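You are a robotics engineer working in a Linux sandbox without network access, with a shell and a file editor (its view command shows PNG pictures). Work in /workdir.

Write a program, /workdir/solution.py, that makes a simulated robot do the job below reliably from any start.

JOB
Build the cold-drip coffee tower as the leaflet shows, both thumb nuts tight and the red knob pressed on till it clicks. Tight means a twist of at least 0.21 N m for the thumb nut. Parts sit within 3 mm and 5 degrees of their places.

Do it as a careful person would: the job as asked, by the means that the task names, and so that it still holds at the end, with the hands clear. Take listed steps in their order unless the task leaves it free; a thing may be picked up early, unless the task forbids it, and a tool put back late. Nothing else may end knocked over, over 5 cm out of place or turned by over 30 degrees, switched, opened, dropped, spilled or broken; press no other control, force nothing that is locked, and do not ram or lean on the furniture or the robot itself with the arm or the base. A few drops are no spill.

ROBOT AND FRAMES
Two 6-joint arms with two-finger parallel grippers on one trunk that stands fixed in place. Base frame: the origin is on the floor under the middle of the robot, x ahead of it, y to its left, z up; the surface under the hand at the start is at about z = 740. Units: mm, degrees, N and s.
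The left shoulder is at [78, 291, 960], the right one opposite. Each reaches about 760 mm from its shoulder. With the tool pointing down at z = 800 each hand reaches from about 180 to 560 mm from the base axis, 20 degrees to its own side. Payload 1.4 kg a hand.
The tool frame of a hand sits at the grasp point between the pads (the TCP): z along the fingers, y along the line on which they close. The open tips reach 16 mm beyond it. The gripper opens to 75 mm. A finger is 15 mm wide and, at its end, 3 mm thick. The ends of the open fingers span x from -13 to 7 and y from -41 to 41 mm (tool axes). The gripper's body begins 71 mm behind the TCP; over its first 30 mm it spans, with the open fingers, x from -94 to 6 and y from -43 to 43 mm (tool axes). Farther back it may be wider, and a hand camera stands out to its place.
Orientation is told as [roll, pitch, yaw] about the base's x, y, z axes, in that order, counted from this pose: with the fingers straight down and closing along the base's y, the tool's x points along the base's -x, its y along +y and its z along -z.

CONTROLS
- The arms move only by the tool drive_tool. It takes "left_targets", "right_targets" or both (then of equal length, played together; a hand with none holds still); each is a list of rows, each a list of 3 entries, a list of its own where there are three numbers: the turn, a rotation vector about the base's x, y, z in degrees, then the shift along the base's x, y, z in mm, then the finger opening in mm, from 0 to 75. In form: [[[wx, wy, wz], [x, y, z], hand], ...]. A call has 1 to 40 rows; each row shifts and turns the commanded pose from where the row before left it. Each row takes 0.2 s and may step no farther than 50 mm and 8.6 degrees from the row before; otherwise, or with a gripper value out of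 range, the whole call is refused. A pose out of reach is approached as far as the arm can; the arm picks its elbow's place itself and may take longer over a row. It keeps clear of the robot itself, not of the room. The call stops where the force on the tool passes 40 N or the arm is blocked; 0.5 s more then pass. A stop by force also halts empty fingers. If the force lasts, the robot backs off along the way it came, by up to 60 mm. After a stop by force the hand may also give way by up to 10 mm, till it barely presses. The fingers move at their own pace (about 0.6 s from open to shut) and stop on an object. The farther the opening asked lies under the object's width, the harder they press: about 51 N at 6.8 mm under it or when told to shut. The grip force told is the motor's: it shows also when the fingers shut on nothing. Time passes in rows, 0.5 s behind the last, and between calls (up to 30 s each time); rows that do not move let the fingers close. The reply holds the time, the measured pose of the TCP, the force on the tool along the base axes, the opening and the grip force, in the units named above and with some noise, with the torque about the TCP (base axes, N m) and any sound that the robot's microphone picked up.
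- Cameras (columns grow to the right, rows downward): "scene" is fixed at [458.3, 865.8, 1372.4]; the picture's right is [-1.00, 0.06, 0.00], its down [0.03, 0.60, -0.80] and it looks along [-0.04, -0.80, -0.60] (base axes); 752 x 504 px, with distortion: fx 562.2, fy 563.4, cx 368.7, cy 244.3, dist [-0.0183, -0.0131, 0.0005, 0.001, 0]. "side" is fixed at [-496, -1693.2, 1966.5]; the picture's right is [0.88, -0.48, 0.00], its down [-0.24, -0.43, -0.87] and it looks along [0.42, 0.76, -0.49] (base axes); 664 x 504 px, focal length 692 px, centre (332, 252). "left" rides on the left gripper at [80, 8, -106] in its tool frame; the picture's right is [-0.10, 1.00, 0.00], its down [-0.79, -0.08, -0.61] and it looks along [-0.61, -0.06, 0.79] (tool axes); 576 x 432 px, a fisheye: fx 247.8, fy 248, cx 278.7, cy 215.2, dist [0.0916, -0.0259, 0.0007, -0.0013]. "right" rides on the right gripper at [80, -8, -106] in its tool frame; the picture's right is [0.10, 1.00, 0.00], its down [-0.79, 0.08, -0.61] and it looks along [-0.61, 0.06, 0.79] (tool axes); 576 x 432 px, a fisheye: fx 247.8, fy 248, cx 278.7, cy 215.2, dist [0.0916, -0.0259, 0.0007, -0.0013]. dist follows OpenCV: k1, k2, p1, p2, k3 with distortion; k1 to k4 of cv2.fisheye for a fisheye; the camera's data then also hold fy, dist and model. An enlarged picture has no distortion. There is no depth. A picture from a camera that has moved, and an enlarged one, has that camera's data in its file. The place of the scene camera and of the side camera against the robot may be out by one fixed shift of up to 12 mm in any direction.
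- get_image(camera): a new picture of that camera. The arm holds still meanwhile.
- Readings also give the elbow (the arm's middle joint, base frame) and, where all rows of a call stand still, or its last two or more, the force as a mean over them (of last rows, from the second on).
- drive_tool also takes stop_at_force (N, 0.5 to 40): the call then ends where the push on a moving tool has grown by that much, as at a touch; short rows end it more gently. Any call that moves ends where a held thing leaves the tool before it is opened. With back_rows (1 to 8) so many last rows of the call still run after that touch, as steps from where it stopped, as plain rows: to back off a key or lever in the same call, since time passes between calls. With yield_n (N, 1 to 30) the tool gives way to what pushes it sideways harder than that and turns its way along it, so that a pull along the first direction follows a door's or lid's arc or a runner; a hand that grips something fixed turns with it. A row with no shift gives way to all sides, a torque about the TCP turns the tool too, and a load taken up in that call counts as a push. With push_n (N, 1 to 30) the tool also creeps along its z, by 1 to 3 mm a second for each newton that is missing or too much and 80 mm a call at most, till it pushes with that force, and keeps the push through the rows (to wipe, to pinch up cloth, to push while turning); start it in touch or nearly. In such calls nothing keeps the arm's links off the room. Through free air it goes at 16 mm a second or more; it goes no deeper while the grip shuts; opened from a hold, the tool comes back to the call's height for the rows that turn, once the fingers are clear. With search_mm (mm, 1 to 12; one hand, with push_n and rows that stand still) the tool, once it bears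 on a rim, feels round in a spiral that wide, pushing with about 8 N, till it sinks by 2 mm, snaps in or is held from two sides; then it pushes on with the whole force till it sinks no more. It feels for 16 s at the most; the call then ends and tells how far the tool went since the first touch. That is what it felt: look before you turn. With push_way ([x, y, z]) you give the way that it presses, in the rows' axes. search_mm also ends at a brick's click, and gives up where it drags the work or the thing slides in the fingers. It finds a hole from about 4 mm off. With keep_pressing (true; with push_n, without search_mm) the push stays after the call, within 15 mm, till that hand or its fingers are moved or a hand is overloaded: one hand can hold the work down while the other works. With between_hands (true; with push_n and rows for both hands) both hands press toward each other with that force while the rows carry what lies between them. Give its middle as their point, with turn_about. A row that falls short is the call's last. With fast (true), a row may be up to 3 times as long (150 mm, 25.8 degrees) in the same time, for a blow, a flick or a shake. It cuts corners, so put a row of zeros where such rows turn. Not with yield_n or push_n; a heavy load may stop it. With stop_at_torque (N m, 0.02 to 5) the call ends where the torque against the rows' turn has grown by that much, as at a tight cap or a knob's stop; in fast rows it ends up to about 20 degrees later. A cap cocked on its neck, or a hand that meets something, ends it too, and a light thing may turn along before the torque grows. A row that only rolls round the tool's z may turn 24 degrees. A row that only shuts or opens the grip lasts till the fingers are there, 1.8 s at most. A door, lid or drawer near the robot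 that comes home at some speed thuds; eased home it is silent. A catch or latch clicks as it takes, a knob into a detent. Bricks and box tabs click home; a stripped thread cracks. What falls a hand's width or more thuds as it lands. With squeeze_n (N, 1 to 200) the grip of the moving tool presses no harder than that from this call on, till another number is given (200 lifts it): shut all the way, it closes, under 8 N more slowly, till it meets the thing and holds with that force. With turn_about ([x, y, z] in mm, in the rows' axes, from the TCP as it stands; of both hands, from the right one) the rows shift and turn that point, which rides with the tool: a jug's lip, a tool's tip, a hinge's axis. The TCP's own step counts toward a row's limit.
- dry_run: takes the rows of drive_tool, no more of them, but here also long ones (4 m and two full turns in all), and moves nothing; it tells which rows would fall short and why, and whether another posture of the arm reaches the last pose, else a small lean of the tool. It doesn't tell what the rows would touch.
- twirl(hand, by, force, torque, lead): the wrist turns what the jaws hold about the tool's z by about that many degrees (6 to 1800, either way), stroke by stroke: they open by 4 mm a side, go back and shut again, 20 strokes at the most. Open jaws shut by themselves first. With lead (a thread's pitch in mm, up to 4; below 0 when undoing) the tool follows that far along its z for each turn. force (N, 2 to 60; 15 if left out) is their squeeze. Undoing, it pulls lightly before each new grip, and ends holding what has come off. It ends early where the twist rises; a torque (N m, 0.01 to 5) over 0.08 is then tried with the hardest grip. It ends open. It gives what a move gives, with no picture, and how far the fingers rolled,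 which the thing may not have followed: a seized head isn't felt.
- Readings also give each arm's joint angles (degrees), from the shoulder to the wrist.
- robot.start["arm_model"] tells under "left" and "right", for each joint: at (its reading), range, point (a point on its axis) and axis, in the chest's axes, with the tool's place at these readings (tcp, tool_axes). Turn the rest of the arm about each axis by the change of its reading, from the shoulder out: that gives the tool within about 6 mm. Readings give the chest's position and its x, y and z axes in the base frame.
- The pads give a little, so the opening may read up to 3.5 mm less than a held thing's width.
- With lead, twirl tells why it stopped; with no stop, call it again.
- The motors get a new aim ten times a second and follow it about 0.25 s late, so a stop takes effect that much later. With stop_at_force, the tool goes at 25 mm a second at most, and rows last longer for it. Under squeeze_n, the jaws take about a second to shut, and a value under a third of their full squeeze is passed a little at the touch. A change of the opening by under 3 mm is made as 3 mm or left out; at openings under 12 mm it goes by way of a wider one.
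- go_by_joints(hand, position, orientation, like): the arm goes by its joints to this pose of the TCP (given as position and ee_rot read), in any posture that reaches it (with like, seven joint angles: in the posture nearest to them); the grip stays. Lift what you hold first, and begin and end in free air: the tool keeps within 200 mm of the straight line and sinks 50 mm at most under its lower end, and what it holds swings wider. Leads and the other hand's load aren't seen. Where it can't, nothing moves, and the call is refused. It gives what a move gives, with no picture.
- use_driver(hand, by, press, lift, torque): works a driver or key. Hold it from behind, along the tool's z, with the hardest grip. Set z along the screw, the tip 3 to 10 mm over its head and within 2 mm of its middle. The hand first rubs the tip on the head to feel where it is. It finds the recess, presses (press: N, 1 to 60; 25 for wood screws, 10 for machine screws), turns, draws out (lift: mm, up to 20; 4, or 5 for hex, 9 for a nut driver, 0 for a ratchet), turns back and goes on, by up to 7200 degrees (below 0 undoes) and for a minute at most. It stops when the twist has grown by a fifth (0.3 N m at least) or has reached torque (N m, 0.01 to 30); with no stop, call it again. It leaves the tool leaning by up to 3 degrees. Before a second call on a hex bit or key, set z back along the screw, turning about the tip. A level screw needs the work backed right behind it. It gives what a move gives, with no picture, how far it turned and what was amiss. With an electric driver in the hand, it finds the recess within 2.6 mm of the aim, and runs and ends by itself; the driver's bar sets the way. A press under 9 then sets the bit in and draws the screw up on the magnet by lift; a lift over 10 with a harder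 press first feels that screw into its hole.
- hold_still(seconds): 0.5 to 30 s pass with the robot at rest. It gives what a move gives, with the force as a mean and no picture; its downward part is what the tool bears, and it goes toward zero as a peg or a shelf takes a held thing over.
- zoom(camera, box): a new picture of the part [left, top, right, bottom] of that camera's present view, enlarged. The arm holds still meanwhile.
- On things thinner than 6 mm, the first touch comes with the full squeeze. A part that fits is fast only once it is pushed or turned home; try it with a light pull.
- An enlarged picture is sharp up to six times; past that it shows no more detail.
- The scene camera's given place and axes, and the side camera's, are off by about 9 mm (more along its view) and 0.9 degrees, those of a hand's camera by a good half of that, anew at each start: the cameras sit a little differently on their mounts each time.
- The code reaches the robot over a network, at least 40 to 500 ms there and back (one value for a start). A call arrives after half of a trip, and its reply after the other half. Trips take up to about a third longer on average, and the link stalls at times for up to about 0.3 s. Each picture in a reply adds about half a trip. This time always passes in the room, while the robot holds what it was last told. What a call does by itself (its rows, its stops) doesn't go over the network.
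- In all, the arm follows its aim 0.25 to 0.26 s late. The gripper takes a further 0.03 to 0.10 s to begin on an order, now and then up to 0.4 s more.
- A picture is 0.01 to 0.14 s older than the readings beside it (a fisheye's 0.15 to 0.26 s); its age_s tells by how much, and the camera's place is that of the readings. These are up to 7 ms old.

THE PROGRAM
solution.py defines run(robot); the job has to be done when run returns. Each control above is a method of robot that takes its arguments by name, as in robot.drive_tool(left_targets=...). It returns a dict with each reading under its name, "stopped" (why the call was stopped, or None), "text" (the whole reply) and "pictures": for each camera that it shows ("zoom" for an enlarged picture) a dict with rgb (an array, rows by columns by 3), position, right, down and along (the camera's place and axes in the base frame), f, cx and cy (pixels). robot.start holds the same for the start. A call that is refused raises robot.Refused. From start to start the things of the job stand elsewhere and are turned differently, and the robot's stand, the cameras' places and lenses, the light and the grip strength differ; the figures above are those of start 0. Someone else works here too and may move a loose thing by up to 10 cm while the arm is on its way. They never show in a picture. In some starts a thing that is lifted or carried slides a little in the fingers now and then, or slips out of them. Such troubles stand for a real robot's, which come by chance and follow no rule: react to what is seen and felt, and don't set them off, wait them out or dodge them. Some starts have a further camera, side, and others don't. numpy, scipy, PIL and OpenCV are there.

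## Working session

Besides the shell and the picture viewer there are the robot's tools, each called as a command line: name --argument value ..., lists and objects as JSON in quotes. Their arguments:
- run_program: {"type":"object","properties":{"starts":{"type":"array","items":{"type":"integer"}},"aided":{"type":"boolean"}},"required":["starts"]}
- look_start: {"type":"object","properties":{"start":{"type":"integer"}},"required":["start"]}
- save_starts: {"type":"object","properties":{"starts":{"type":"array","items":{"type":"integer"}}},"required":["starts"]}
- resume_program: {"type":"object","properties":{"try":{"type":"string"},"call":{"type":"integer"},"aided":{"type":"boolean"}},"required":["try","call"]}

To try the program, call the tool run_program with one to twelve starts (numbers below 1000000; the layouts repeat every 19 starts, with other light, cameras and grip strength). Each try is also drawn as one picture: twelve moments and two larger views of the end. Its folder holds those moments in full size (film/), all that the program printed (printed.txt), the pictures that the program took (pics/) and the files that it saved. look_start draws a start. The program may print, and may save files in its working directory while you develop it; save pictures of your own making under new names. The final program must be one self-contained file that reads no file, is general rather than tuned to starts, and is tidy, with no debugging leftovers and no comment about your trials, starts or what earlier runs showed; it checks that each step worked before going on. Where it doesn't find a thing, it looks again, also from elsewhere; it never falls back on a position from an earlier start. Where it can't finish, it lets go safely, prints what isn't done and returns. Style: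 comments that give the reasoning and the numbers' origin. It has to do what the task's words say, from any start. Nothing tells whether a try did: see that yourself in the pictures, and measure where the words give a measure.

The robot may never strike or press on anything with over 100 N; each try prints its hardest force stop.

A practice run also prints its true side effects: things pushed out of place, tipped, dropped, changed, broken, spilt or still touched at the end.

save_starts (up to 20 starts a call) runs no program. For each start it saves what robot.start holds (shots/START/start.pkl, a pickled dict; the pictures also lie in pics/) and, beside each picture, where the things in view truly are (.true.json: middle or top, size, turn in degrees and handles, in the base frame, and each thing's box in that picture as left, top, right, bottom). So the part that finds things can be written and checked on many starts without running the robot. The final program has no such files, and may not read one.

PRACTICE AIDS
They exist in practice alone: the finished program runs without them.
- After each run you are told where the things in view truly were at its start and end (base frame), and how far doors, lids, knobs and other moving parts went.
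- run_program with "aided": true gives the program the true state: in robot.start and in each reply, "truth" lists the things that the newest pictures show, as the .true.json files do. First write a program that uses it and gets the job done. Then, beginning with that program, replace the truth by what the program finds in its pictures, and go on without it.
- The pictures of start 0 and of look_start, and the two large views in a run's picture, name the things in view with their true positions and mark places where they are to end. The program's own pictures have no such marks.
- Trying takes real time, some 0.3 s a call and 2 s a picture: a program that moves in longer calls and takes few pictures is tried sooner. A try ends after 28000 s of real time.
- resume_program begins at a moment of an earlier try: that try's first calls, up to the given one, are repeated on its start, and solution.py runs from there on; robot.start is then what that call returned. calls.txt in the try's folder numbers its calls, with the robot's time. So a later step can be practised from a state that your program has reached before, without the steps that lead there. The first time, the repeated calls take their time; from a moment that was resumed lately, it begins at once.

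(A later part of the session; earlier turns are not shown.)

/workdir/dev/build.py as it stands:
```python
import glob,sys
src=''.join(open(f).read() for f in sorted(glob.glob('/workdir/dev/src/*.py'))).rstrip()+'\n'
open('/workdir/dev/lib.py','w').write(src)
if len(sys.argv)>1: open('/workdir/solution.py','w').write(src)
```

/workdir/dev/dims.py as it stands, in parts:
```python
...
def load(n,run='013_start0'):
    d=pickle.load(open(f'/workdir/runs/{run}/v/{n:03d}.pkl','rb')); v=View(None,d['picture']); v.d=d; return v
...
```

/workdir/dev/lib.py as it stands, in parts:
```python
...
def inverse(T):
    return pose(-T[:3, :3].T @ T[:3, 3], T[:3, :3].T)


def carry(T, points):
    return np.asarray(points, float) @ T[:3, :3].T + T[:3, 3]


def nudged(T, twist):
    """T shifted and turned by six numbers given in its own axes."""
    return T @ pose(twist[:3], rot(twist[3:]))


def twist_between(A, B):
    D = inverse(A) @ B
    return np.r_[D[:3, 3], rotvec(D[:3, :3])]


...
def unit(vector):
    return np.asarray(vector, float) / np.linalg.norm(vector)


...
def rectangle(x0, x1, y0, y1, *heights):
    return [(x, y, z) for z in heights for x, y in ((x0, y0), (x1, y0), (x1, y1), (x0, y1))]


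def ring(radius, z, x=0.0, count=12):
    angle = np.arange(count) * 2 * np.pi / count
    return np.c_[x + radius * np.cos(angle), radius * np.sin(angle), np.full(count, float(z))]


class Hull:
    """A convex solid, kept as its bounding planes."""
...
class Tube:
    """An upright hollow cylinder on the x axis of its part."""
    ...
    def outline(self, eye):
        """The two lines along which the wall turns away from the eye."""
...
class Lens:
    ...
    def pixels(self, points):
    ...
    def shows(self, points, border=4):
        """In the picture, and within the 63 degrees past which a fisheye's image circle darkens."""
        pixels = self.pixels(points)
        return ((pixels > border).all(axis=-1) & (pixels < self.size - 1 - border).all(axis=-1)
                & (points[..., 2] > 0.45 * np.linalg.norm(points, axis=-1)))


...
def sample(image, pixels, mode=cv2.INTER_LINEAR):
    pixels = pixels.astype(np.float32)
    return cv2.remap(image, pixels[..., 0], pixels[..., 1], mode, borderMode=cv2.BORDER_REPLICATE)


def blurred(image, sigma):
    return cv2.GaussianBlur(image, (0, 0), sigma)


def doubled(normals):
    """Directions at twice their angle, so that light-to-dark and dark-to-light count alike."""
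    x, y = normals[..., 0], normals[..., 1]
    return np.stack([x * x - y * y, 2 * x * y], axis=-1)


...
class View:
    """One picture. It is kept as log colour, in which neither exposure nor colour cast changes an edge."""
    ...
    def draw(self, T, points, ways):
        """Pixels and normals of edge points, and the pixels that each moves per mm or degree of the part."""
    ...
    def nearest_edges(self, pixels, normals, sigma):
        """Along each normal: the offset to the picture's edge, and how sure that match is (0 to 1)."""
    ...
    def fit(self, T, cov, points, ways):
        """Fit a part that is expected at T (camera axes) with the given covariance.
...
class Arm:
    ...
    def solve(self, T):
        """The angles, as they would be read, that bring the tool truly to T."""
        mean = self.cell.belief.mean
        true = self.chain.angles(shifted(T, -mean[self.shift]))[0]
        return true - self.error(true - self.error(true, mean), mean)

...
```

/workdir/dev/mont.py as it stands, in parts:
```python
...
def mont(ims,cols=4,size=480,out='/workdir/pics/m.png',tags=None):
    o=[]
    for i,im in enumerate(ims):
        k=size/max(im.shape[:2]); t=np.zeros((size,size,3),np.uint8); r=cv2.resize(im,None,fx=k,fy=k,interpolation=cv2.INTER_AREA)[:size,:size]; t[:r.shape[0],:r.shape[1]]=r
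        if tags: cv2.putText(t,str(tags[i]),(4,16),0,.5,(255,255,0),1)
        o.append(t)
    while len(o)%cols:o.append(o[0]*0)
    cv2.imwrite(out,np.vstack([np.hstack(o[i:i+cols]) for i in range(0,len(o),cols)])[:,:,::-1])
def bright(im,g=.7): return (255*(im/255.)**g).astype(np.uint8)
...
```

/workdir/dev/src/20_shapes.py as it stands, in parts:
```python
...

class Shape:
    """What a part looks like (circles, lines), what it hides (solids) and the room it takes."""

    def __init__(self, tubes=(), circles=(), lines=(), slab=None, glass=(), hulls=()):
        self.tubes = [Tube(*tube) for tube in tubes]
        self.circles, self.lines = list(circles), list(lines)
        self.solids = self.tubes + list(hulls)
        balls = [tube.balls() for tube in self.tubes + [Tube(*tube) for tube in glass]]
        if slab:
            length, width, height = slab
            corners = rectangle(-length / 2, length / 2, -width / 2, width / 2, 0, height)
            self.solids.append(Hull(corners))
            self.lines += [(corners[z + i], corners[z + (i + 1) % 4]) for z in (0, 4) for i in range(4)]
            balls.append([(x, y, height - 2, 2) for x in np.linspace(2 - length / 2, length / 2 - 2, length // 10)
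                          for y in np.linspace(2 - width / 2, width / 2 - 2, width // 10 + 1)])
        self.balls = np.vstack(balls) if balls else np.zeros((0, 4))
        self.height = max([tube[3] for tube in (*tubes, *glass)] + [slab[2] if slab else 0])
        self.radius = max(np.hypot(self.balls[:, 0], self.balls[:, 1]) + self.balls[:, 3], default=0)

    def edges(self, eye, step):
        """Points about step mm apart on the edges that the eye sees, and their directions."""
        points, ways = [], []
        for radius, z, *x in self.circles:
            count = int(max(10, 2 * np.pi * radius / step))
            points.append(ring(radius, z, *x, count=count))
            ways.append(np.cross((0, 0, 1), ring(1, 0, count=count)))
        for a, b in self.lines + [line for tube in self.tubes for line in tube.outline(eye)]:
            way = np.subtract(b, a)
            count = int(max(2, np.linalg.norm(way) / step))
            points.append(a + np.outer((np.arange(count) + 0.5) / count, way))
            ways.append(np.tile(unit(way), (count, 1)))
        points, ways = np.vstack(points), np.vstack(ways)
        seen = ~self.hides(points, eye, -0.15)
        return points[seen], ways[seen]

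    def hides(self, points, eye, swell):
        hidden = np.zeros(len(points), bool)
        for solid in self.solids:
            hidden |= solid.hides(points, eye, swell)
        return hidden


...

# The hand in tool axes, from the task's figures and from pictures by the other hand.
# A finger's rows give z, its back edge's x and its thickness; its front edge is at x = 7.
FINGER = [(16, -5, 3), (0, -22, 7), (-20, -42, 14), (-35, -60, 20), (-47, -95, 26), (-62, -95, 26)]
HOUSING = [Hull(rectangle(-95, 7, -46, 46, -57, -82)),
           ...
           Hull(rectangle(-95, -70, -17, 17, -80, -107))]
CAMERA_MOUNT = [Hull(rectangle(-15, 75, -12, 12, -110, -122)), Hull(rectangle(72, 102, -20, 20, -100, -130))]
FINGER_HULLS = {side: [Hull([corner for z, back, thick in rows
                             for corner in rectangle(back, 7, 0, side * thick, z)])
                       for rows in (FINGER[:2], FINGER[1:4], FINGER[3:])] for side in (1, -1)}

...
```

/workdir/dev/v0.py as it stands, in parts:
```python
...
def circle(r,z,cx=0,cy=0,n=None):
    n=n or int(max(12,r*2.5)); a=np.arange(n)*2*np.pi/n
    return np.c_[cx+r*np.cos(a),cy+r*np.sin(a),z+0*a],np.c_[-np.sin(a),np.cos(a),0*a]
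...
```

View /workdir/pics/m.png

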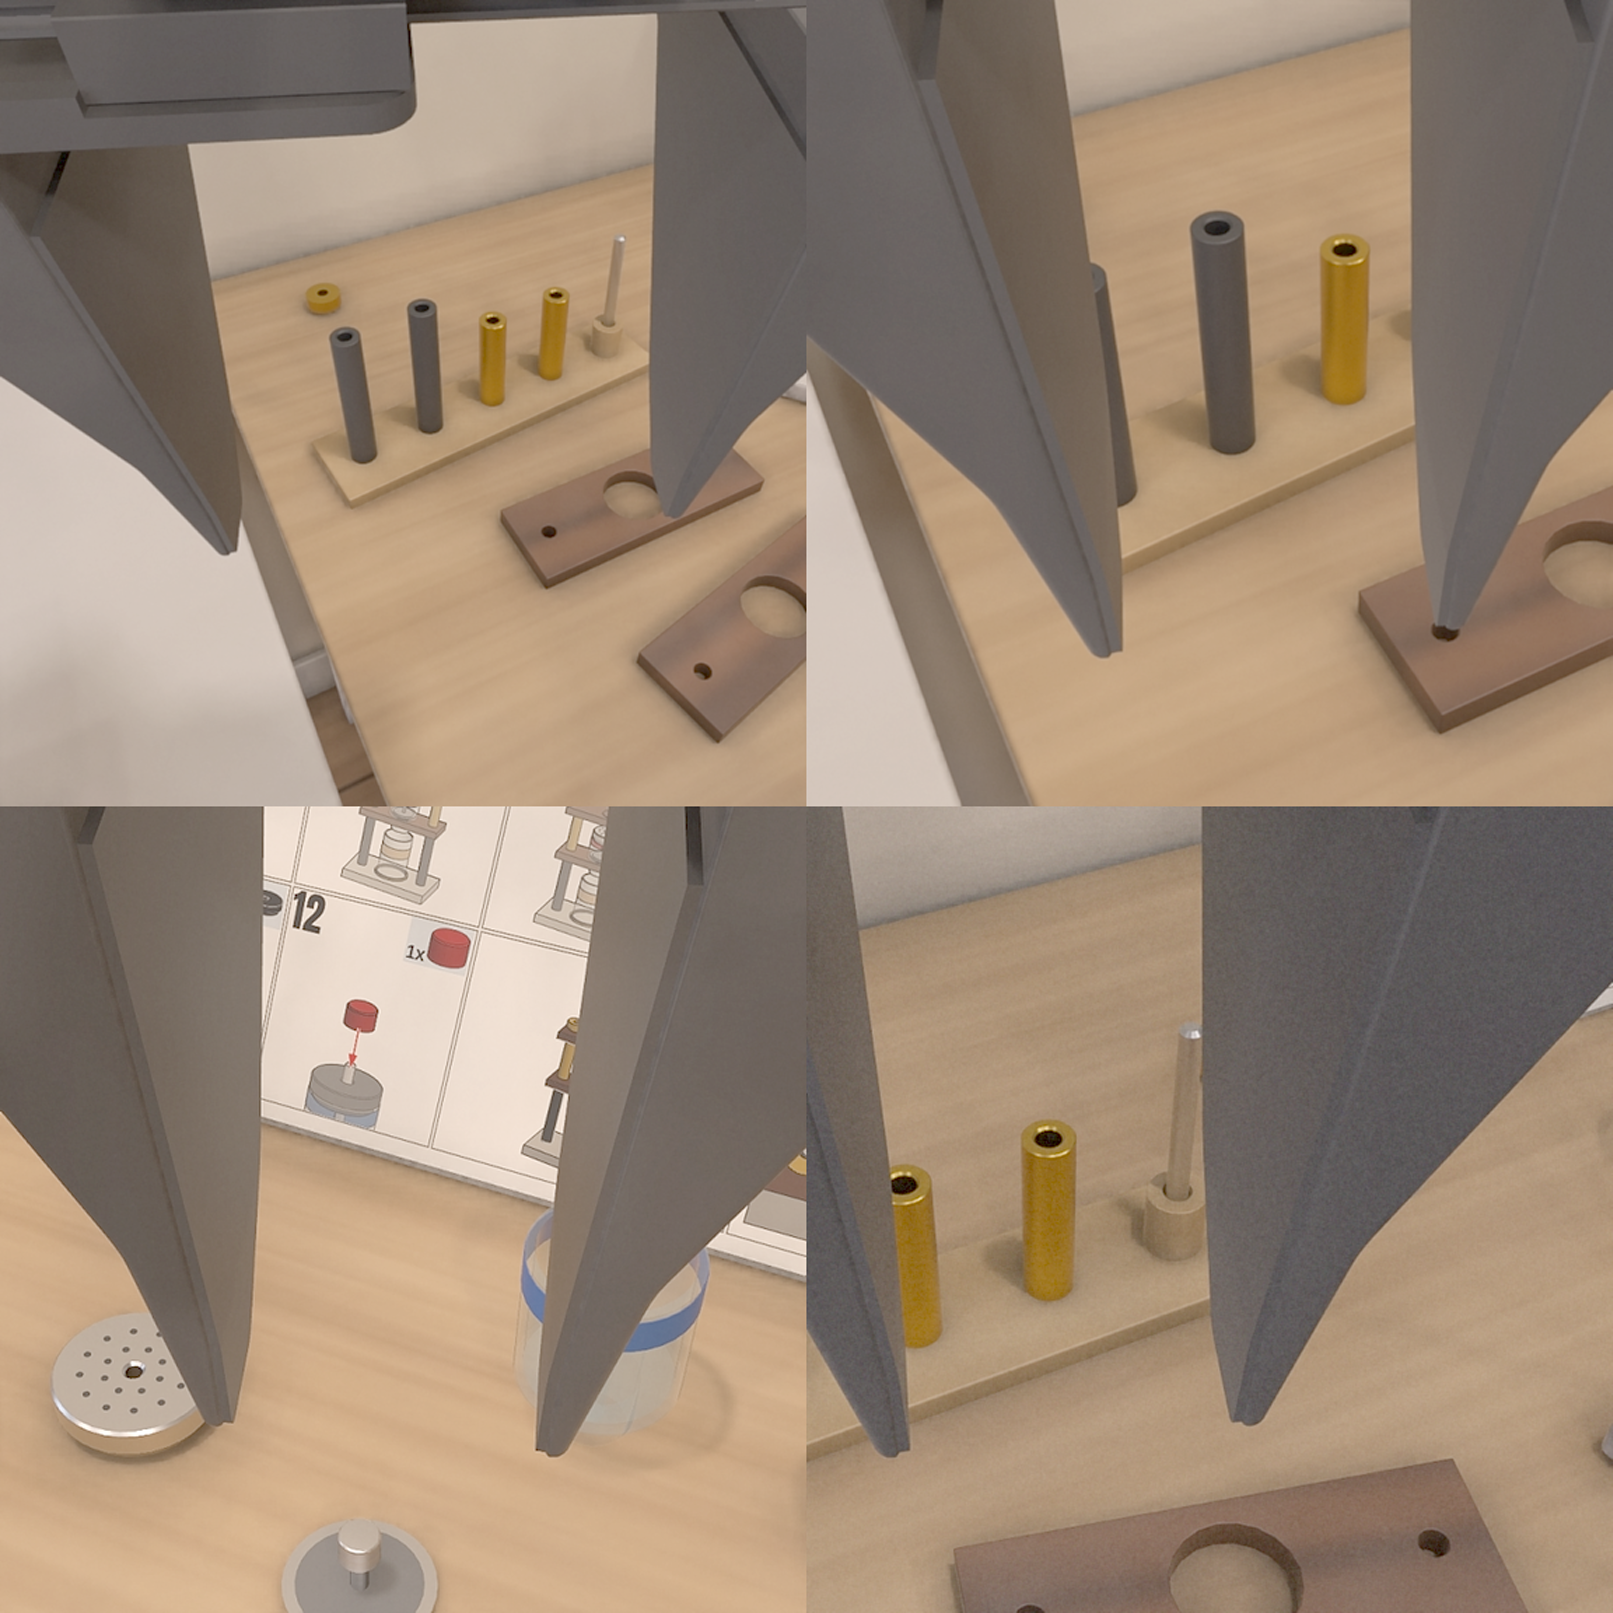

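```bash
cd /workdir/dev && cat > dims6.py <<'E'
from dims2 import *
cams={}
for r in(0,3,5,7,10,13,16,17):
    for n in(26,27,28,29):
        try: d=pickle.load(open(f'/workdir/runs/012_start{r}/v/{n:03d}.pkl','rb'))
        except Exception: continue
        if d['tag']!='fingers': print('?',r,n);continue
        v=View(None,d['picture']); v.d=d; v.w=d['arms'][d['camera']][2]; cams.setdefault((r,d['camera']),[]).append(v)
# points: inner 0..4 (x,0,z), outer 5..8 (x,t,z)
P0=np.array([(6,0,15.5),(-4,0,15.5),(-18,0,2),(-40,0,-20),(-52,0,-32),(6,2.5,16),(6,8,-6),(6,17,-24)],float)
S=np.array([(3,.01,1),(3,.01,1),(3,.01,3),(3,.01,.1),(3,.01,.1),(3,1,.01),(3,2,4),(3,3,.1)],float)
SEG=[(0,1,8),(1,2,14),(2,3,14),(3,4,6),(5,6,24),(6,7,24),(0,5,4)]
def model(P,w):
    pts=[];ways=[]
    for s in(1,-1):
        Q=P*(1,s,1)+(0,s*w/2,0)
        for i,j,n in SEG:
            t=(np.arange(n)+.5)/n; pts.append(Q[i]+np.outer(t,Q[j]-Q[i])); ways.append(np.tile(unit(Q[j]-Q[i]),(n,1)))
    return np.vstack(pts),np.vstack(ways)
P=P0.copy(); keys=list(cams); tw=np.zeros((len(keys),6)); n=P.size
SC=np.array([5,5,6,.5,.5,.5])
def Tof(v,t): return inverse(nudged(v.d['rest'],t))
# coarse: translation grid
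for k,key in enumerate(keys):
    best=(-9,None); F=[blurred(v.field,v.lens.focal[0]/150) for v in cams[key]]
    G=np.array(list(itertools.product(np.arange(-16,17,1.5),np.arange(-16,17,1.5),np.arange(-16,17,4))),float); sc=0
    for v,f in zip(cams[key],F):
        pts,ways=model(P,v.w); T=Tof(v,np.zeros(6)); px,nm,_=v.draw(T,pts,ways); c=carry(T,pts)
        sc=sc+(sample(f,v.lens.pixels(c[None]-G[:,None]))*doubled(nm)).sum(2).mean(1)
    tw[k,:3]=G[sc.argmax()]
for sigma in list(np.geomspace(1.2,.15,14)):
    N=n+6*len(keys); H=np.zeros((N,N)); g=np.zeros(N); H[:n,:n]=np.diag(1/S.ravel()**2); g[:n]=(P0-P).ravel()/S.ravel()**2; info=[]
    for k,key in enumerate(keys):
        s=slice(n+6*k,n+6*k+6); H[s,s]+=np.diag(1/SC**2); g[s]-=tw[k]/SC**2
        for v in cams[key]:
            pts,ways=model(P,v.w); T=Tof(v,tw[k]); seen=v.lens.shows(carry(T,pts)); px,nm,sl=v.draw(T,pts[seen],ways[seen]); k_=v.lens.focal[0]/145
            off,sure=v.nearest_edges(px,nm,max(1,sigma*k_)); J=np.zeros((len(px),N))
            for i in range(6):
                t=tw[k].copy();t[i]+=.01; J[:,n+6*k+i]=sl@twist_between(T,Tof(v,t))/.01
            for i in range(n):
                Q=P.copy().ravel();Q[i]+=.01; J[:,i]=(sl[:,:3]*(model(Q.reshape(-1,3),v.w)[0]-pts)[seen]).sum(1)/.01
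            w=sure*.1/(.12*k_)**2; H+=(J.T*w)@J; g+=J.T@(w*off); info.append((v,px,sure,off/k_))
    x=np.linalg.solve(H,g); P+=x[:n].reshape(-1,3); tw+=x[n:].reshape(-1,6)
sd=np.sqrt(np.diag(np.linalg.inv(H)))
print(np.c_[P,sd[:n].reshape(-1,3)]); 
for k,key in enumerate(keys): print(key,tw[k],sd[n+6*k:n+6*k+6],['%.2f/%.2f'%(s.mean(),np.sqrt((s*o**2).sum()/s.sum())) for v,px,s,o in info[2*k:2*k+2]])
print(tw.mean(0),tw.std(0))
ims=[]
for v,px,sure,off in info[4:10]:
    im=bright(v.d['picture']['rgb'])
    for u,w in zip(px,sure): cv2.circle(im,(int(u[0]*8),int(u[1]*8)),7,(0,255,0) if w>.5 else (255,0,255),-1,cv2.LINE_AA,3)
    ims.append(im[::-1,::-1].copy())
mont(ims,3,576)
E
python3 dims6.py
```

```text
[[  3.95   0.    15.5    0.85   0.01   0.23]
 [ -6.34  -0.    15.47   0.86   0.01   0.23]
 [-18.44   0.     2.13   1.     0.01   0.81]
 [-32.78   0.01 -20.01   0.85   0.01   0.1 ]
 [-41.68   0.   -32.01   0.87   0.01   0.1 ]
 [  4.48   2.66  16.     0.85   0.05   0.01]
 [  4.52   7.58 -11.59   0.84   0.06   0.28]
 [  4.74  12.51 -24.     0.84   0.15   0.1 ]]
(0, 'left') [-1.51  3.91 -2.38 -0.28 -0.11  0.15] [0.39 0.79 0.55 0.2  0.15 0.07] ['0.99/0.06', '0.92/0.06']
(0, 'right') [ 1.46 -0.41 -3.44  0.05  0.04  0.21] [0.32 0.77 0.55 0.19 0.12 0.06] ['0.98/0.09', '0.88/0.06']
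(3, 'left') [-3.67  6.39  6.25  0.39 -0.09 -0.31] [0.31 0.74 0.54 0.18 0.12 0.06] ['0.98/0.07', '0.85/0.07']
(3, 'right') [ 1.4   2.04 -3.65  0.47  0.1  -0.38] [0.32 0.77 0.55 0.19 0.12 0.06] ['0.98/0.07', '0.89/0.05']
(5, 'left') [ 2.55  7.32  5.31 -0.09  0.35  0.07] [0.39 0.79 0.55 0.21 0.16 0.06] ['0.98/0.11', '0.88/0.06']
(5, 'right') [-7.2  -1.5   1.62 -0.07  0.5  -0.31] [0.3  0.76 0.55 0.19 0.12 0.06] ['0.94/0.11', '0.89/0.09']
(7, 'left') [ 1.05  7.87  2.71 -0.12 -0.13  0.03] [0.33 0.75 0.55 0.19 0.13 0.06] ['0.98/0.09', '0.87/0.06']
(7, 'right') [-6.53 -0.08  2.52  0.25  0.57  0.29] [0.37 0.77 0.55 0.2  0.14 0.06] ['0.97/0.11', '0.87/0.06']
(10, 'left') [ 0.64 -2.1  -0.46 -0.1   0.24 -0.33] [0.32 0.77 0.55 0.19 0.12 0.06] ['0.97/0.09', '0.89/0.07']
(10, 'right') [-1.98 -1.61 -5.86 -0.12 -0.32  0.07] [0.33 0.78 0.55 0.2  0.12 0.07] ['0.96/0.09', '0.89/0.06']
(13, 'left') [ 0.39 -1.11  3.91 -0.65  0.27  0.59] [0.36 0.79 0.55 0.21 0.14 0.07] ['0.97/0.10', '0.88/0.08']
(13, 'right') [-6.54  2.84 -1.01 -0.04  0.48 -0.05] [0.32 0.76 0.55 0.19 0.12 0.06] ['0.95/0.11', '0.85/0.08']
(16, 'left') [ 3.87  0.46  4.99 -0.25  0.17 -0.49] [0.34 0.77 0.55 0.2  0.13 0.06] ['0.96/0.11', '0.87/0.06']
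(16, 'right') [ 0.81 -1.55  6.08  0.09  0.57 -0.55] [0.44 0.81 0.55 0.22 0.18 0.07] ['0.98/0.08', '0.88/0.07']
(17, 'left') [ 1.62 -1.49  1.29  0.16 -0.08  0.12] [0.32 0.77 0.55 0.19 0.12 0.06] ['0.98/0.10', '0.88/0.06']
(17, 'right') [-1.5  -3.49 -0.77  0.31 -0.17  0.41] [0.34 0.78 0.55 0.2  0.13 0.06] ['0.97/0.09', '0.89/0.06']
[-0.95  1.09  1.07 -0.    0.15 -0.03] [3.31 3.47 3.63 0.27 0.28 0.32]
```

View /workdir/pics/m.png

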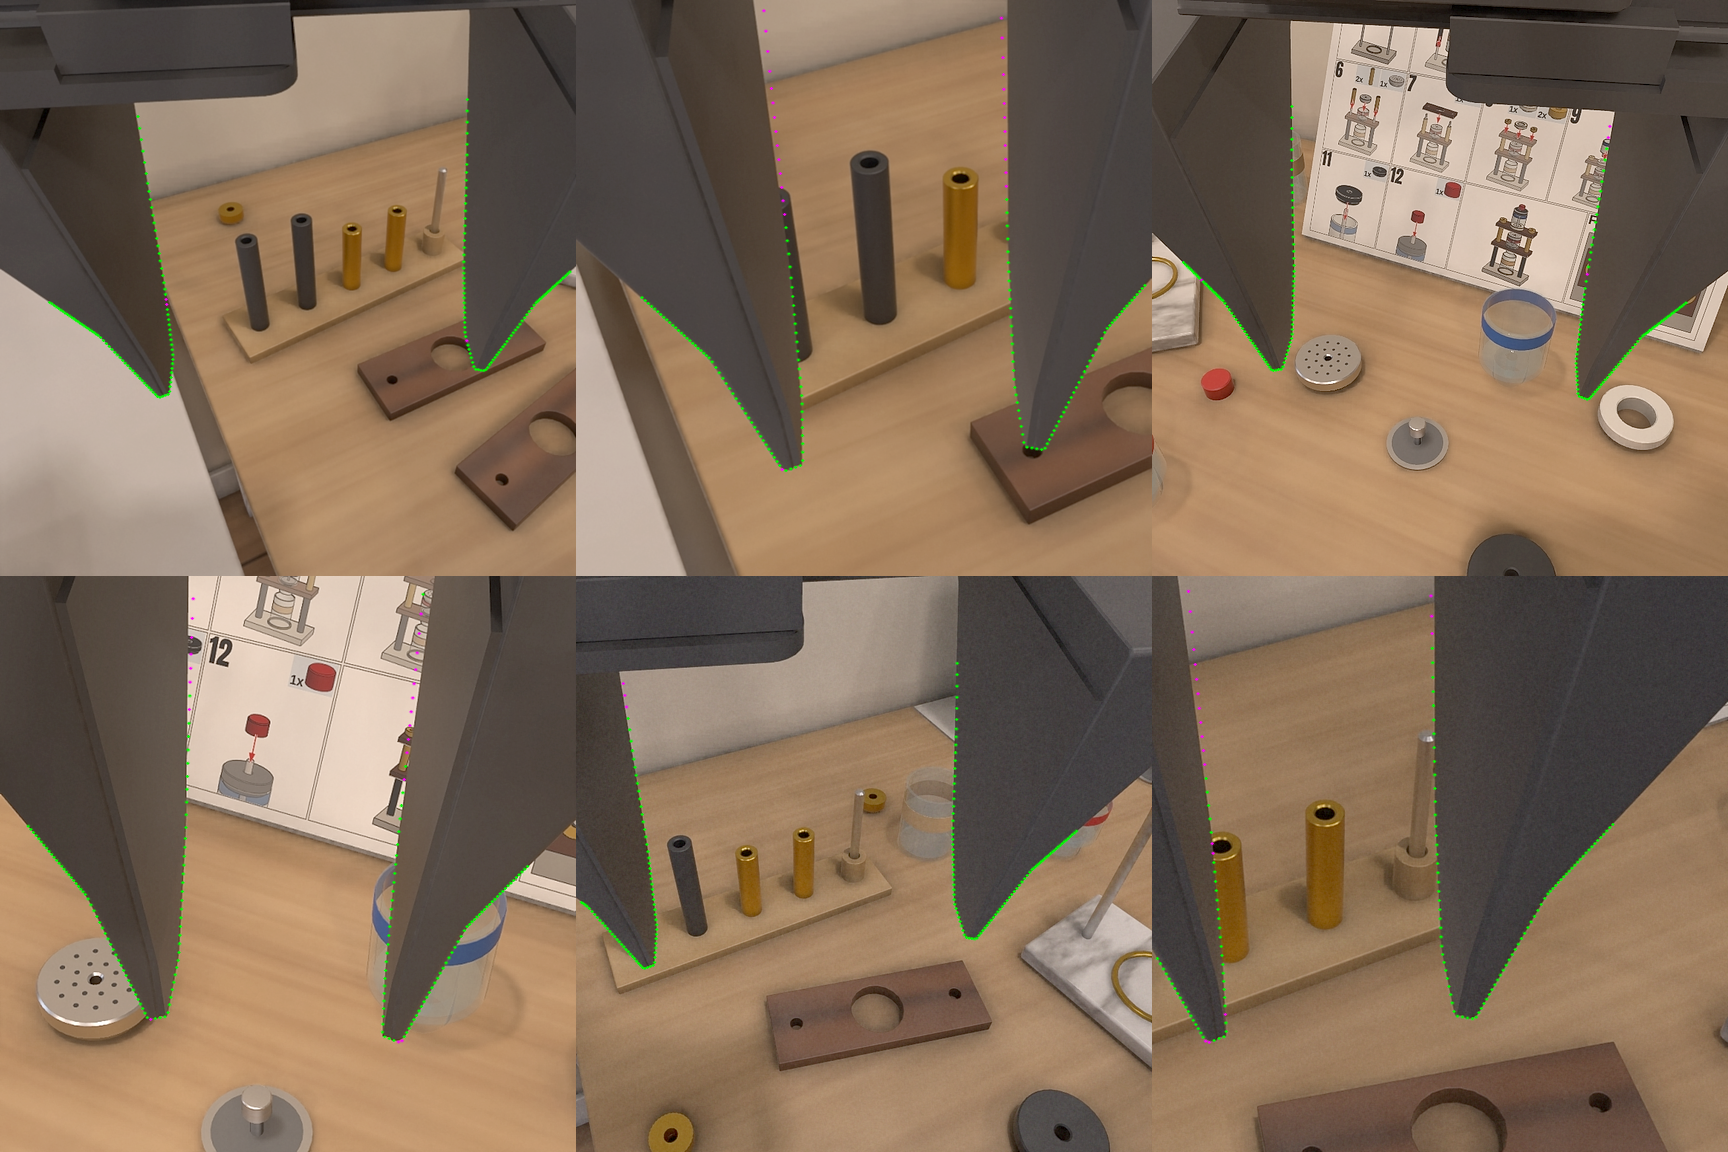

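```bash
cd /workdir/dev && sed -i 's/^S=np.array.*/S=np.array([(3,.01,1),(3,.5,1),(3,2,3),(3,3,.1),(3,3,.1),(.3,1,.01),(.3,2,4),(.3,3,.1)],float)/; s/^SC=.*/SC=np.array([3.6,3.6,3.6,.35,.35,.35])/' dims6.py && sed -i 's/np.geomspace(1.2,.15,14))/np.geomspace(1.2,.15,14))+[.15]*4/' dims6.py && python3 dims6.py
```

```text
[[  5.46   0.    15.39   0.21   0.01   0.23]
 [ -4.84  -0.02  15.34   0.29   0.04   0.26]
 [-17.5   -0.01   1.38   0.54   0.04   0.6 ]
 [-36.92   1.32 -20.     0.4    0.06   0.1 ]
 [-48.45   2.22 -32.     0.87   0.19   0.1 ]
 [  5.91   2.68  16.     0.19   0.05   0.01]
 [  5.95   7.6  -11.59   0.19   0.05   0.27]
 [  6.1   12.61 -24.     0.19   0.14   0.1 ]]
(0, 'left') [-1.7   2.79 -3.4  -0.29 -0.09  0.12] [0.36 0.44 0.24 0.17 0.14 0.06] ['0.99/0.04', '0.98/0.06']
(0, 'right') [ 1.77 -1.66 -4.47 -0.01 -0.03  0.25] [0.28 0.41 0.24 0.16 0.11 0.06] ['1.00/0.06', '0.97/0.05']
(3, 'left') [-3.86  5.15  5.29  0.33 -0.07 -0.32] [0.28 0.36 0.23 0.15 0.11 0.05] ['0.98/0.05', '0.99/0.06']
(3, 'right') [ 1.68  0.73 -4.65  0.39  0.05 -0.33] [0.29 0.4  0.24 0.16 0.11 0.06] ['0.98/0.05', '0.97/0.04']
(5, 'left') [ 2.44  5.98  4.35 -0.18  0.34 -0.01] [0.36 0.43 0.23 0.18 0.15 0.06] ['0.99/0.05', '0.97/0.05']
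(5, 'right') [-6.81 -2.57  0.65 -0.03  0.39 -0.23] [0.28 0.39 0.24 0.16 0.11 0.06] ['0.99/0.05', '0.97/0.07']
(7, 'left') [ 0.74  6.73  1.73 -0.13 -0.06 -0.02] [0.3  0.38 0.23 0.16 0.12 0.05] ['0.98/0.04', '0.99/0.05']
(7, 'right') [-6.   -1.18  1.52  0.26  0.41  0.38] [0.34 0.41 0.24 0.17 0.13 0.06] ['1.00/0.05', '0.98/0.03']
(10, 'left') [ 0.31 -3.18 -1.52 -0.08  0.31 -0.39] [0.29 0.41 0.24 0.17 0.11 0.06] ['0.99/0.04', '0.99/0.05']
(10, 'right') [-1.8  -2.73 -6.8  -0.11 -0.33  0.09] [0.3  0.43 0.25 0.17 0.11 0.06] ['0.99/0.07', '0.97/0.05']
(13, 'left') [ 0.18 -1.8   2.88 -0.46  0.29  0.49] [0.33 0.43 0.23 0.18 0.13 0.06] ['0.98/0.07', '0.96/0.06']
(13, 'right') [-6.2   1.79 -1.89  0.01  0.39  0.02] [0.29 0.39 0.24 0.16 0.11 0.06] ['0.98/0.06', '0.98/0.06']
(16, 'left') [ 3.54 -0.38  3.98 -0.13  0.25 -0.56] [0.31 0.4  0.23 0.17 0.13 0.06] ['1.00/0.05', '0.98/0.06']
(16, 'right') [ 0.99 -2.49  5.06  0.15  0.54 -0.43] [0.4  0.45 0.23 0.18 0.16 0.06] ['0.99/0.05', '0.97/0.06']
(17, 'left') [ 1.33 -2.65  0.31  0.14 -0.02  0.07] [0.29 0.4  0.24 0.16 0.12 0.06] ['0.99/0.05', '0.96/0.05']
(17, 'right') [-1.19 -4.73 -1.78  0.25 -0.24  0.47] [0.3  0.42 0.24 0.17 0.12 0.06] ['0.99/0.04', '0.98/0.05']
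[-0.91 -0.01  0.08  0.01  0.13 -0.03] [3.14 3.41 3.63 0.23 0.26 0.32]
```

```bash
cd /workdir
python3 - <<'E'
s=open('dev/src/20_shapes.py').read()
a=s.index('class Shape:'); b=s.index('# The hand in tool axes')
new='''class Shape:
    """What a part looks like (circles, lines), what it hides (solids) and the room it takes."""

    def __init__(self, tubes=(), circles=(), lines=(), slab=None, rounding=0, glass=()):
        self.tubes = [Tube(*tube) for tube in tubes]
        self.circles, self.lines, self.solids = list(circles), list(lines), list(self.tubes)
        self.slab, self.rounding = slab, rounding
        balls = [tube.balls() for tube in self.tubes + [Tube(*tube) for tube in glass]]
        if slab:
            x, y, z = np.divide(slab, (2, 2, 1)) - rounding
            self.corners = np.array(rectangle(-x, x, -y, y, rounding, z))
            self.solids.append(Hull(self.corners))
            balls.append([(u, v, slab[2] - 2, 2) for u in np.linspace(2 - slab[0] / 2, slab[0] / 2 - 2, slab[0] // 10)
                          for v in np.linspace(2 - slab[1] / 2, slab[1] / 2 - 2, slab[1] // 10 + 1)])
        self.balls = np.vstack(balls) if balls else np.zeros((0, 4))
        self.height = max([tube[3] for tube in (*tubes, *glass)] + [slab[2] if slab else 0])
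        self.radius = max(np.hypot(self.balls[:, 0], self.balls[:, 1]) + self.balls[:, 3], default=0)

    def slab_lines(self, eye):
        """A sharp slab shows all its level edges; a rounded one only its outline."""
        for i in range(8 if self.slab else 0):
            a, b = self.corners[i], self.corners[i // 4 * 4 + (i + 1) % 4]
            outward = unit(np.cross(b - a, eye - a))
            sides = (self.corners - a) @ outward
            if not self.rounding or min(sides.max(), -sides.min()) < 1e-6:
                yield np.array([a, b]) - np.sign(sides.sum()) * self.rounding * outward

    def edges(self, eye, step):
        """Points about step mm apart on the edges that the eye sees, and their directions."""
        points, ways = [], []
        for radius, z, *x in self.circles:
            count = int(max(10, 2 * np.pi * radius / step))
            points.append(ring(radius, z, *x, count=count))
            ways.append(np.cross((0, 0, 1), ring(1, 0, count=count)))
        for a, b in [*self.lines, *self.slab_lines(eye), *(line for tube in self.tubes for line in tube.outline(eye))]:
            way = np.subtract(b, a)
            count = int(max(2, np.linalg.norm(way) / step))
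            points.append(a + np.outer((np.arange(count) + 0.5) / count, way))
            ways.append(np.tile(unit(way), (count, 1)))
        points, ways = np.vstack(points), np.vstack(ways)
        seen = ~self.hides(points, eye, -0.15)
        return points[seen], ways[seen]

    def hides(self, points, eye, swell):
        hidden = np.zeros(len(points), bool)
        for solid in self.solids:
            hidden |= solid.hides(points, eye, swell)
        return hidden


def cap(spigot, bore):
    """A 56 mm flange on a 7 mm spigot, with 1 mm chamfers: shower disc, collar and lid."""
    return Shape(tubes=[(bore, 28, 7, 16), (bore + 1, 27, 16, 17), (bore, spigot, 0, 7)],
                 circles=[(28, 7), (28, 16), (27, 17), (bore + 1, 17), (bore, 16), (spigot, 0.7)])


def vessel(neck, shoulder, height, band):
    """Clear glass shows too faintly to measure; its coloured band is what the cameras use."""
    return Shape(tubes=[(28, 28.4, *band)], circles=[(28.4, z) for z in band],
                 glass=[(neck - 3, neck, 0, shoulder), (25, 28, shoulder, height)])


def spacer(height):
    return Shape(tubes=[(4.5, 9, 0, height)], circles=[(9, 0.3), (9, height - 0.3), (4.9, height - 0.4)])


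SLAB, ROD, ROD_TOP = 16, 62, 222    # the base: slab thickness, rods from the middle, their height
LEAFLET_TOP = (170, 243)            # an A3 sheet leans back this far and stands this high
RACK_SLOTS = {"valve": 100, "short 1": 50, "short 2": 0, "long 1": -50, "long 2": -100}

# Polished rods mirror their surroundings at the very edge, so 8 mm ones look 7.6 mm thick.
SHAPES = {
    "base": Shape(slab=(170, 100, SLAB), rounding=2.5,
                  tubes=[(29.6, 32.5, SLAB - 1, SLAB + 3.5)] + [(0, 3.8, SLAB, ROD_TOP - 1, x) for x in (-ROD, ROD)],
                  circles=[(radius, SLAB + z) for radius in (29.6, 32.5) for z in (0, 3.8)]
                  + [(2.8, ROD_TOP, x) for x in (-ROD, ROD)]),
    "shelf": Shape(slab=(160, 56, 12), circles=[(19.7, 12), (4.4, 12, -ROD), (4.4, 12, ROD)]),
    "long": spacer(100),
    "short": spacer(70),
    "carafe": vessel(28, 5, 74, (40, 58)),
    "cup": vessel(19.2, 26, 66, (54, 64)),
    "reservoir": vessel(14.4, 24, 78, (64, 76)),
    "mesh": Shape(tubes=[(0, 24, 0, 3), (0, 3, 3, 18), (0, 6.5, 18, 27.5)],
                  circles=[(24, 0.2), (24, 3), (20, 3), (6.5, 18), (6, 28)]),
    "disc": cap(24.4, 3),
    "collar": cap(19.2, 15),
    "lid": cap(24.4, 4.6),
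    "nut": Shape(tubes=[(4.5, 14, 4, 14), (4.5, 8.6, 0, 4)], circles=[(14, 14), (14, 4), (4.5, 14), (8.6, 0)]),
    "valve": Shape(tubes=[(0, 3.8, 0, 97)], circles=[(2.8, 98)]),
    "knob": Shape(tubes=[(0, 12, 0, 13), (0, 11, 13, 14)], circles=[(12, 0), (12, 13), (11, 14)]),
    "rack": Shape(slab=(250, 64, 10), tubes=[(5, 11, 10, 35, RACK_SLOTS["valve"])],
                  circles=[(11, 35, RACK_SLOTS["valve"])]),
    "leaflet": Shape(lines=[((0, -210, 2), (0, 210, 2))]
                     + [((LEAFLET_TOP[0], -210, LEAFLET_TOP[1]), (LEAFLET_TOP[0], 210, LEAFLET_TOP[1]))]
                     + [((0, y, 2), (LEAFLET_TOP[0], y, LEAFLET_TOP[1])) for y in (-210, 210)]),
}

# A finger's outline as its own camera sees it, in tool axes with y counted outward from the pad.
FINGER_OUTLINE = [(-48.5, 2.2, -32), (-36.9, 1.3, -20), (-17.5, 0, 1.4), (-4.8, 0, 15.4),
                  (5.5, 0, 15.4), (5.9, 2.7, 16), (6, 7.6, -11.6), (6.1, 12.6, -24)]


def fingers_shape(opening):
    outlines = [(np.array(FINGER_OUTLINE) + (0, opening / 2, 0)) * (1, side, 1) for side in (1, -1)]
    return Shape(lines=[line for outline in outlines for line in itertools.pairwise(outline)])


'''
s=s[:a]+new+s[b:]
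s=s.replace('''its front edge is at x = 7.
FINGER = [(16, -5, 3), (0, -22, 7), (-20, -42, 14), (-35, -60, 20), (-47, -95, 26), (-62, -95, 26)]''','''its front edge is at x = 6.
FINGER = [(16, -5, 3), (0, -19, 6), (-12, -31, 8), (-24, -43, 13), (-35, -57, 19), (-47, -92, 25), (-62, -95, 26)]''')
s=s.replace("rectangle(back, 7, 0, side * thick, z)","rectangle(back, 6, 0, side * thick, z)").replace("for rows in (FINGER[:2], FINGER[1:4], FINGER[3:])]","for rows in (FINGER[:3], FINGER[2:5], FINGER[4:])]")
s=s.replace("CAMERA_MOUNT = [Hull(rectangle(-15, 75, -12, 12, -110, -122)), Hull(rectangle(72, 102, -20, 20, -100, -130))]","CAMERA_MOUNT = [Hull(rectangle(-15, 75, -14, 14, -110, -124)), Hull(rectangle(70, 104, -24, 24, -98, -132))]")
open('dev/src/20_shapes.py','w').write(s)
E
python3 dev/build.py && cd dev && cat o3.py | head -40; cat > dims7.py <<'E'
from dims2 import *
ims=[]
for n in(14,16,20,22,24,26):
    v=load(n); T=inverse(v.d['pose'])@v.d['bodies']['base']; cov=np.diag(np.array([4,4,4,1,1,1.])**2)
    for it in range(2):
        eye=inverse(T)[:3,3]; pts,ways=SHAPES['base'].edges(eye,np.clip(5*np.linalg.norm(eye)/v.lens.focal[0],1,4)); k=v.lens.shows(carry(T,pts)); pts,ways=pts[k],ways[k]
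        f=v.fit(T,cov,pts,ways); tw=np.linalg.solve(f.information+np.linalg.inv(cov),f.pull); T=nudged(T,tw); print(n,round(f.quality,2),tw)
    px,nm,_=v.draw(T,pts,ways); off,sure=v.nearest_edges(px,nm,1.); im=bright(v.d['picture']['rgb'])
    for u,w in zip(px,sure): cv2.circle(im,(int(u[0]*8),int(u[1]*8)),5,(0,255,0) if w>.5 else (255,0,255),-1,cv2.LINE_AA,3)
    ims.append(im[::-1,::-1].copy())
mont(ims[:3],3,576)
E
python3 dims7.py
```

```text
from lib import *; from mont import *; import glob
def load(run,tags):
    out=[]
    for f in sorted(glob.glob(f'/workdir/runs/{run}/v/*.pkl')):
        d=pickle.load(open(f,'rb'))
        if d['tag'] in tags: out.append(d)
    return out
if __name__=='__main__':
  ims=[]
  for s in (0,3,5,7,10,13,16,17):
    k=.62;y,x=np.meshgrid(np.arange(640,-640,-1/k),np.arange(820,120,-1/k));X=np.dstack([x,y,x*0+742]);acc=np.zeros(X.shape);best=np.zeros(x.shape);cnt=0*best
    for d in load(f'012_start{s}',['survey']):
        L=Lens(d['picture']);P=carry(inverse(d['pose']),X);ok=L.shows(P);w=ok/np.linalg.norm(P,axis=2);cnt+=ok
        im=sample(bright(d['picture']['rgb']),L.pixels(P));acc[w>best]=im[w>best];best=np.maximum(w,best)
    im=acc.astype(np.uint8);cv2.putText(im,str(s),(5,20),0,.7,(255,255,0),2);ims.append(im)
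  cv2.imwrite('/workdir/pics/m.png',np.vstack([np.hstack(ims[i:i+2]) for i in range(0,8,2)])[:,:,::-1])
14 0.83 [ 2.11  0.66 -0.79 -0.18 -0.34  0.57]
14 0.84 [ 0.13  0.08 -0.05 -0.02 -0.01  0.03]
16 0.82 [ 0.04 -0.31  1.96 -0.26  0.53  0.74]
16 0.82 [-0.06 -0.16  0.32 -0.15  0.12  0.1 ]
20 0.91 [ 0.77 -0.32 -0.2  -0.32 -0.2   0.58]
20 0.92 [ 0.06  0.05 -0.02 -0.01 -0.01  0.05]
22 0.89 [ 1.83  1.93 -1.89 -0.25 -0.09  0.68]
22 0.9 [ 0.04  0.08 -0.04 -0.    0.    0.01]
24 0.89 [ 1.48  1.03 -1.63 -0.43  0.02  0.69]
24 0.89 [ 0.11  0.18 -0.23  0.07 -0.04  0.03]
26 0.91 [-0.19  0.15  0.43 -0.13  0.48  0.8 ]
26 0.91 [-0.01  0.    0.01  0.    0.01  0.03]
```

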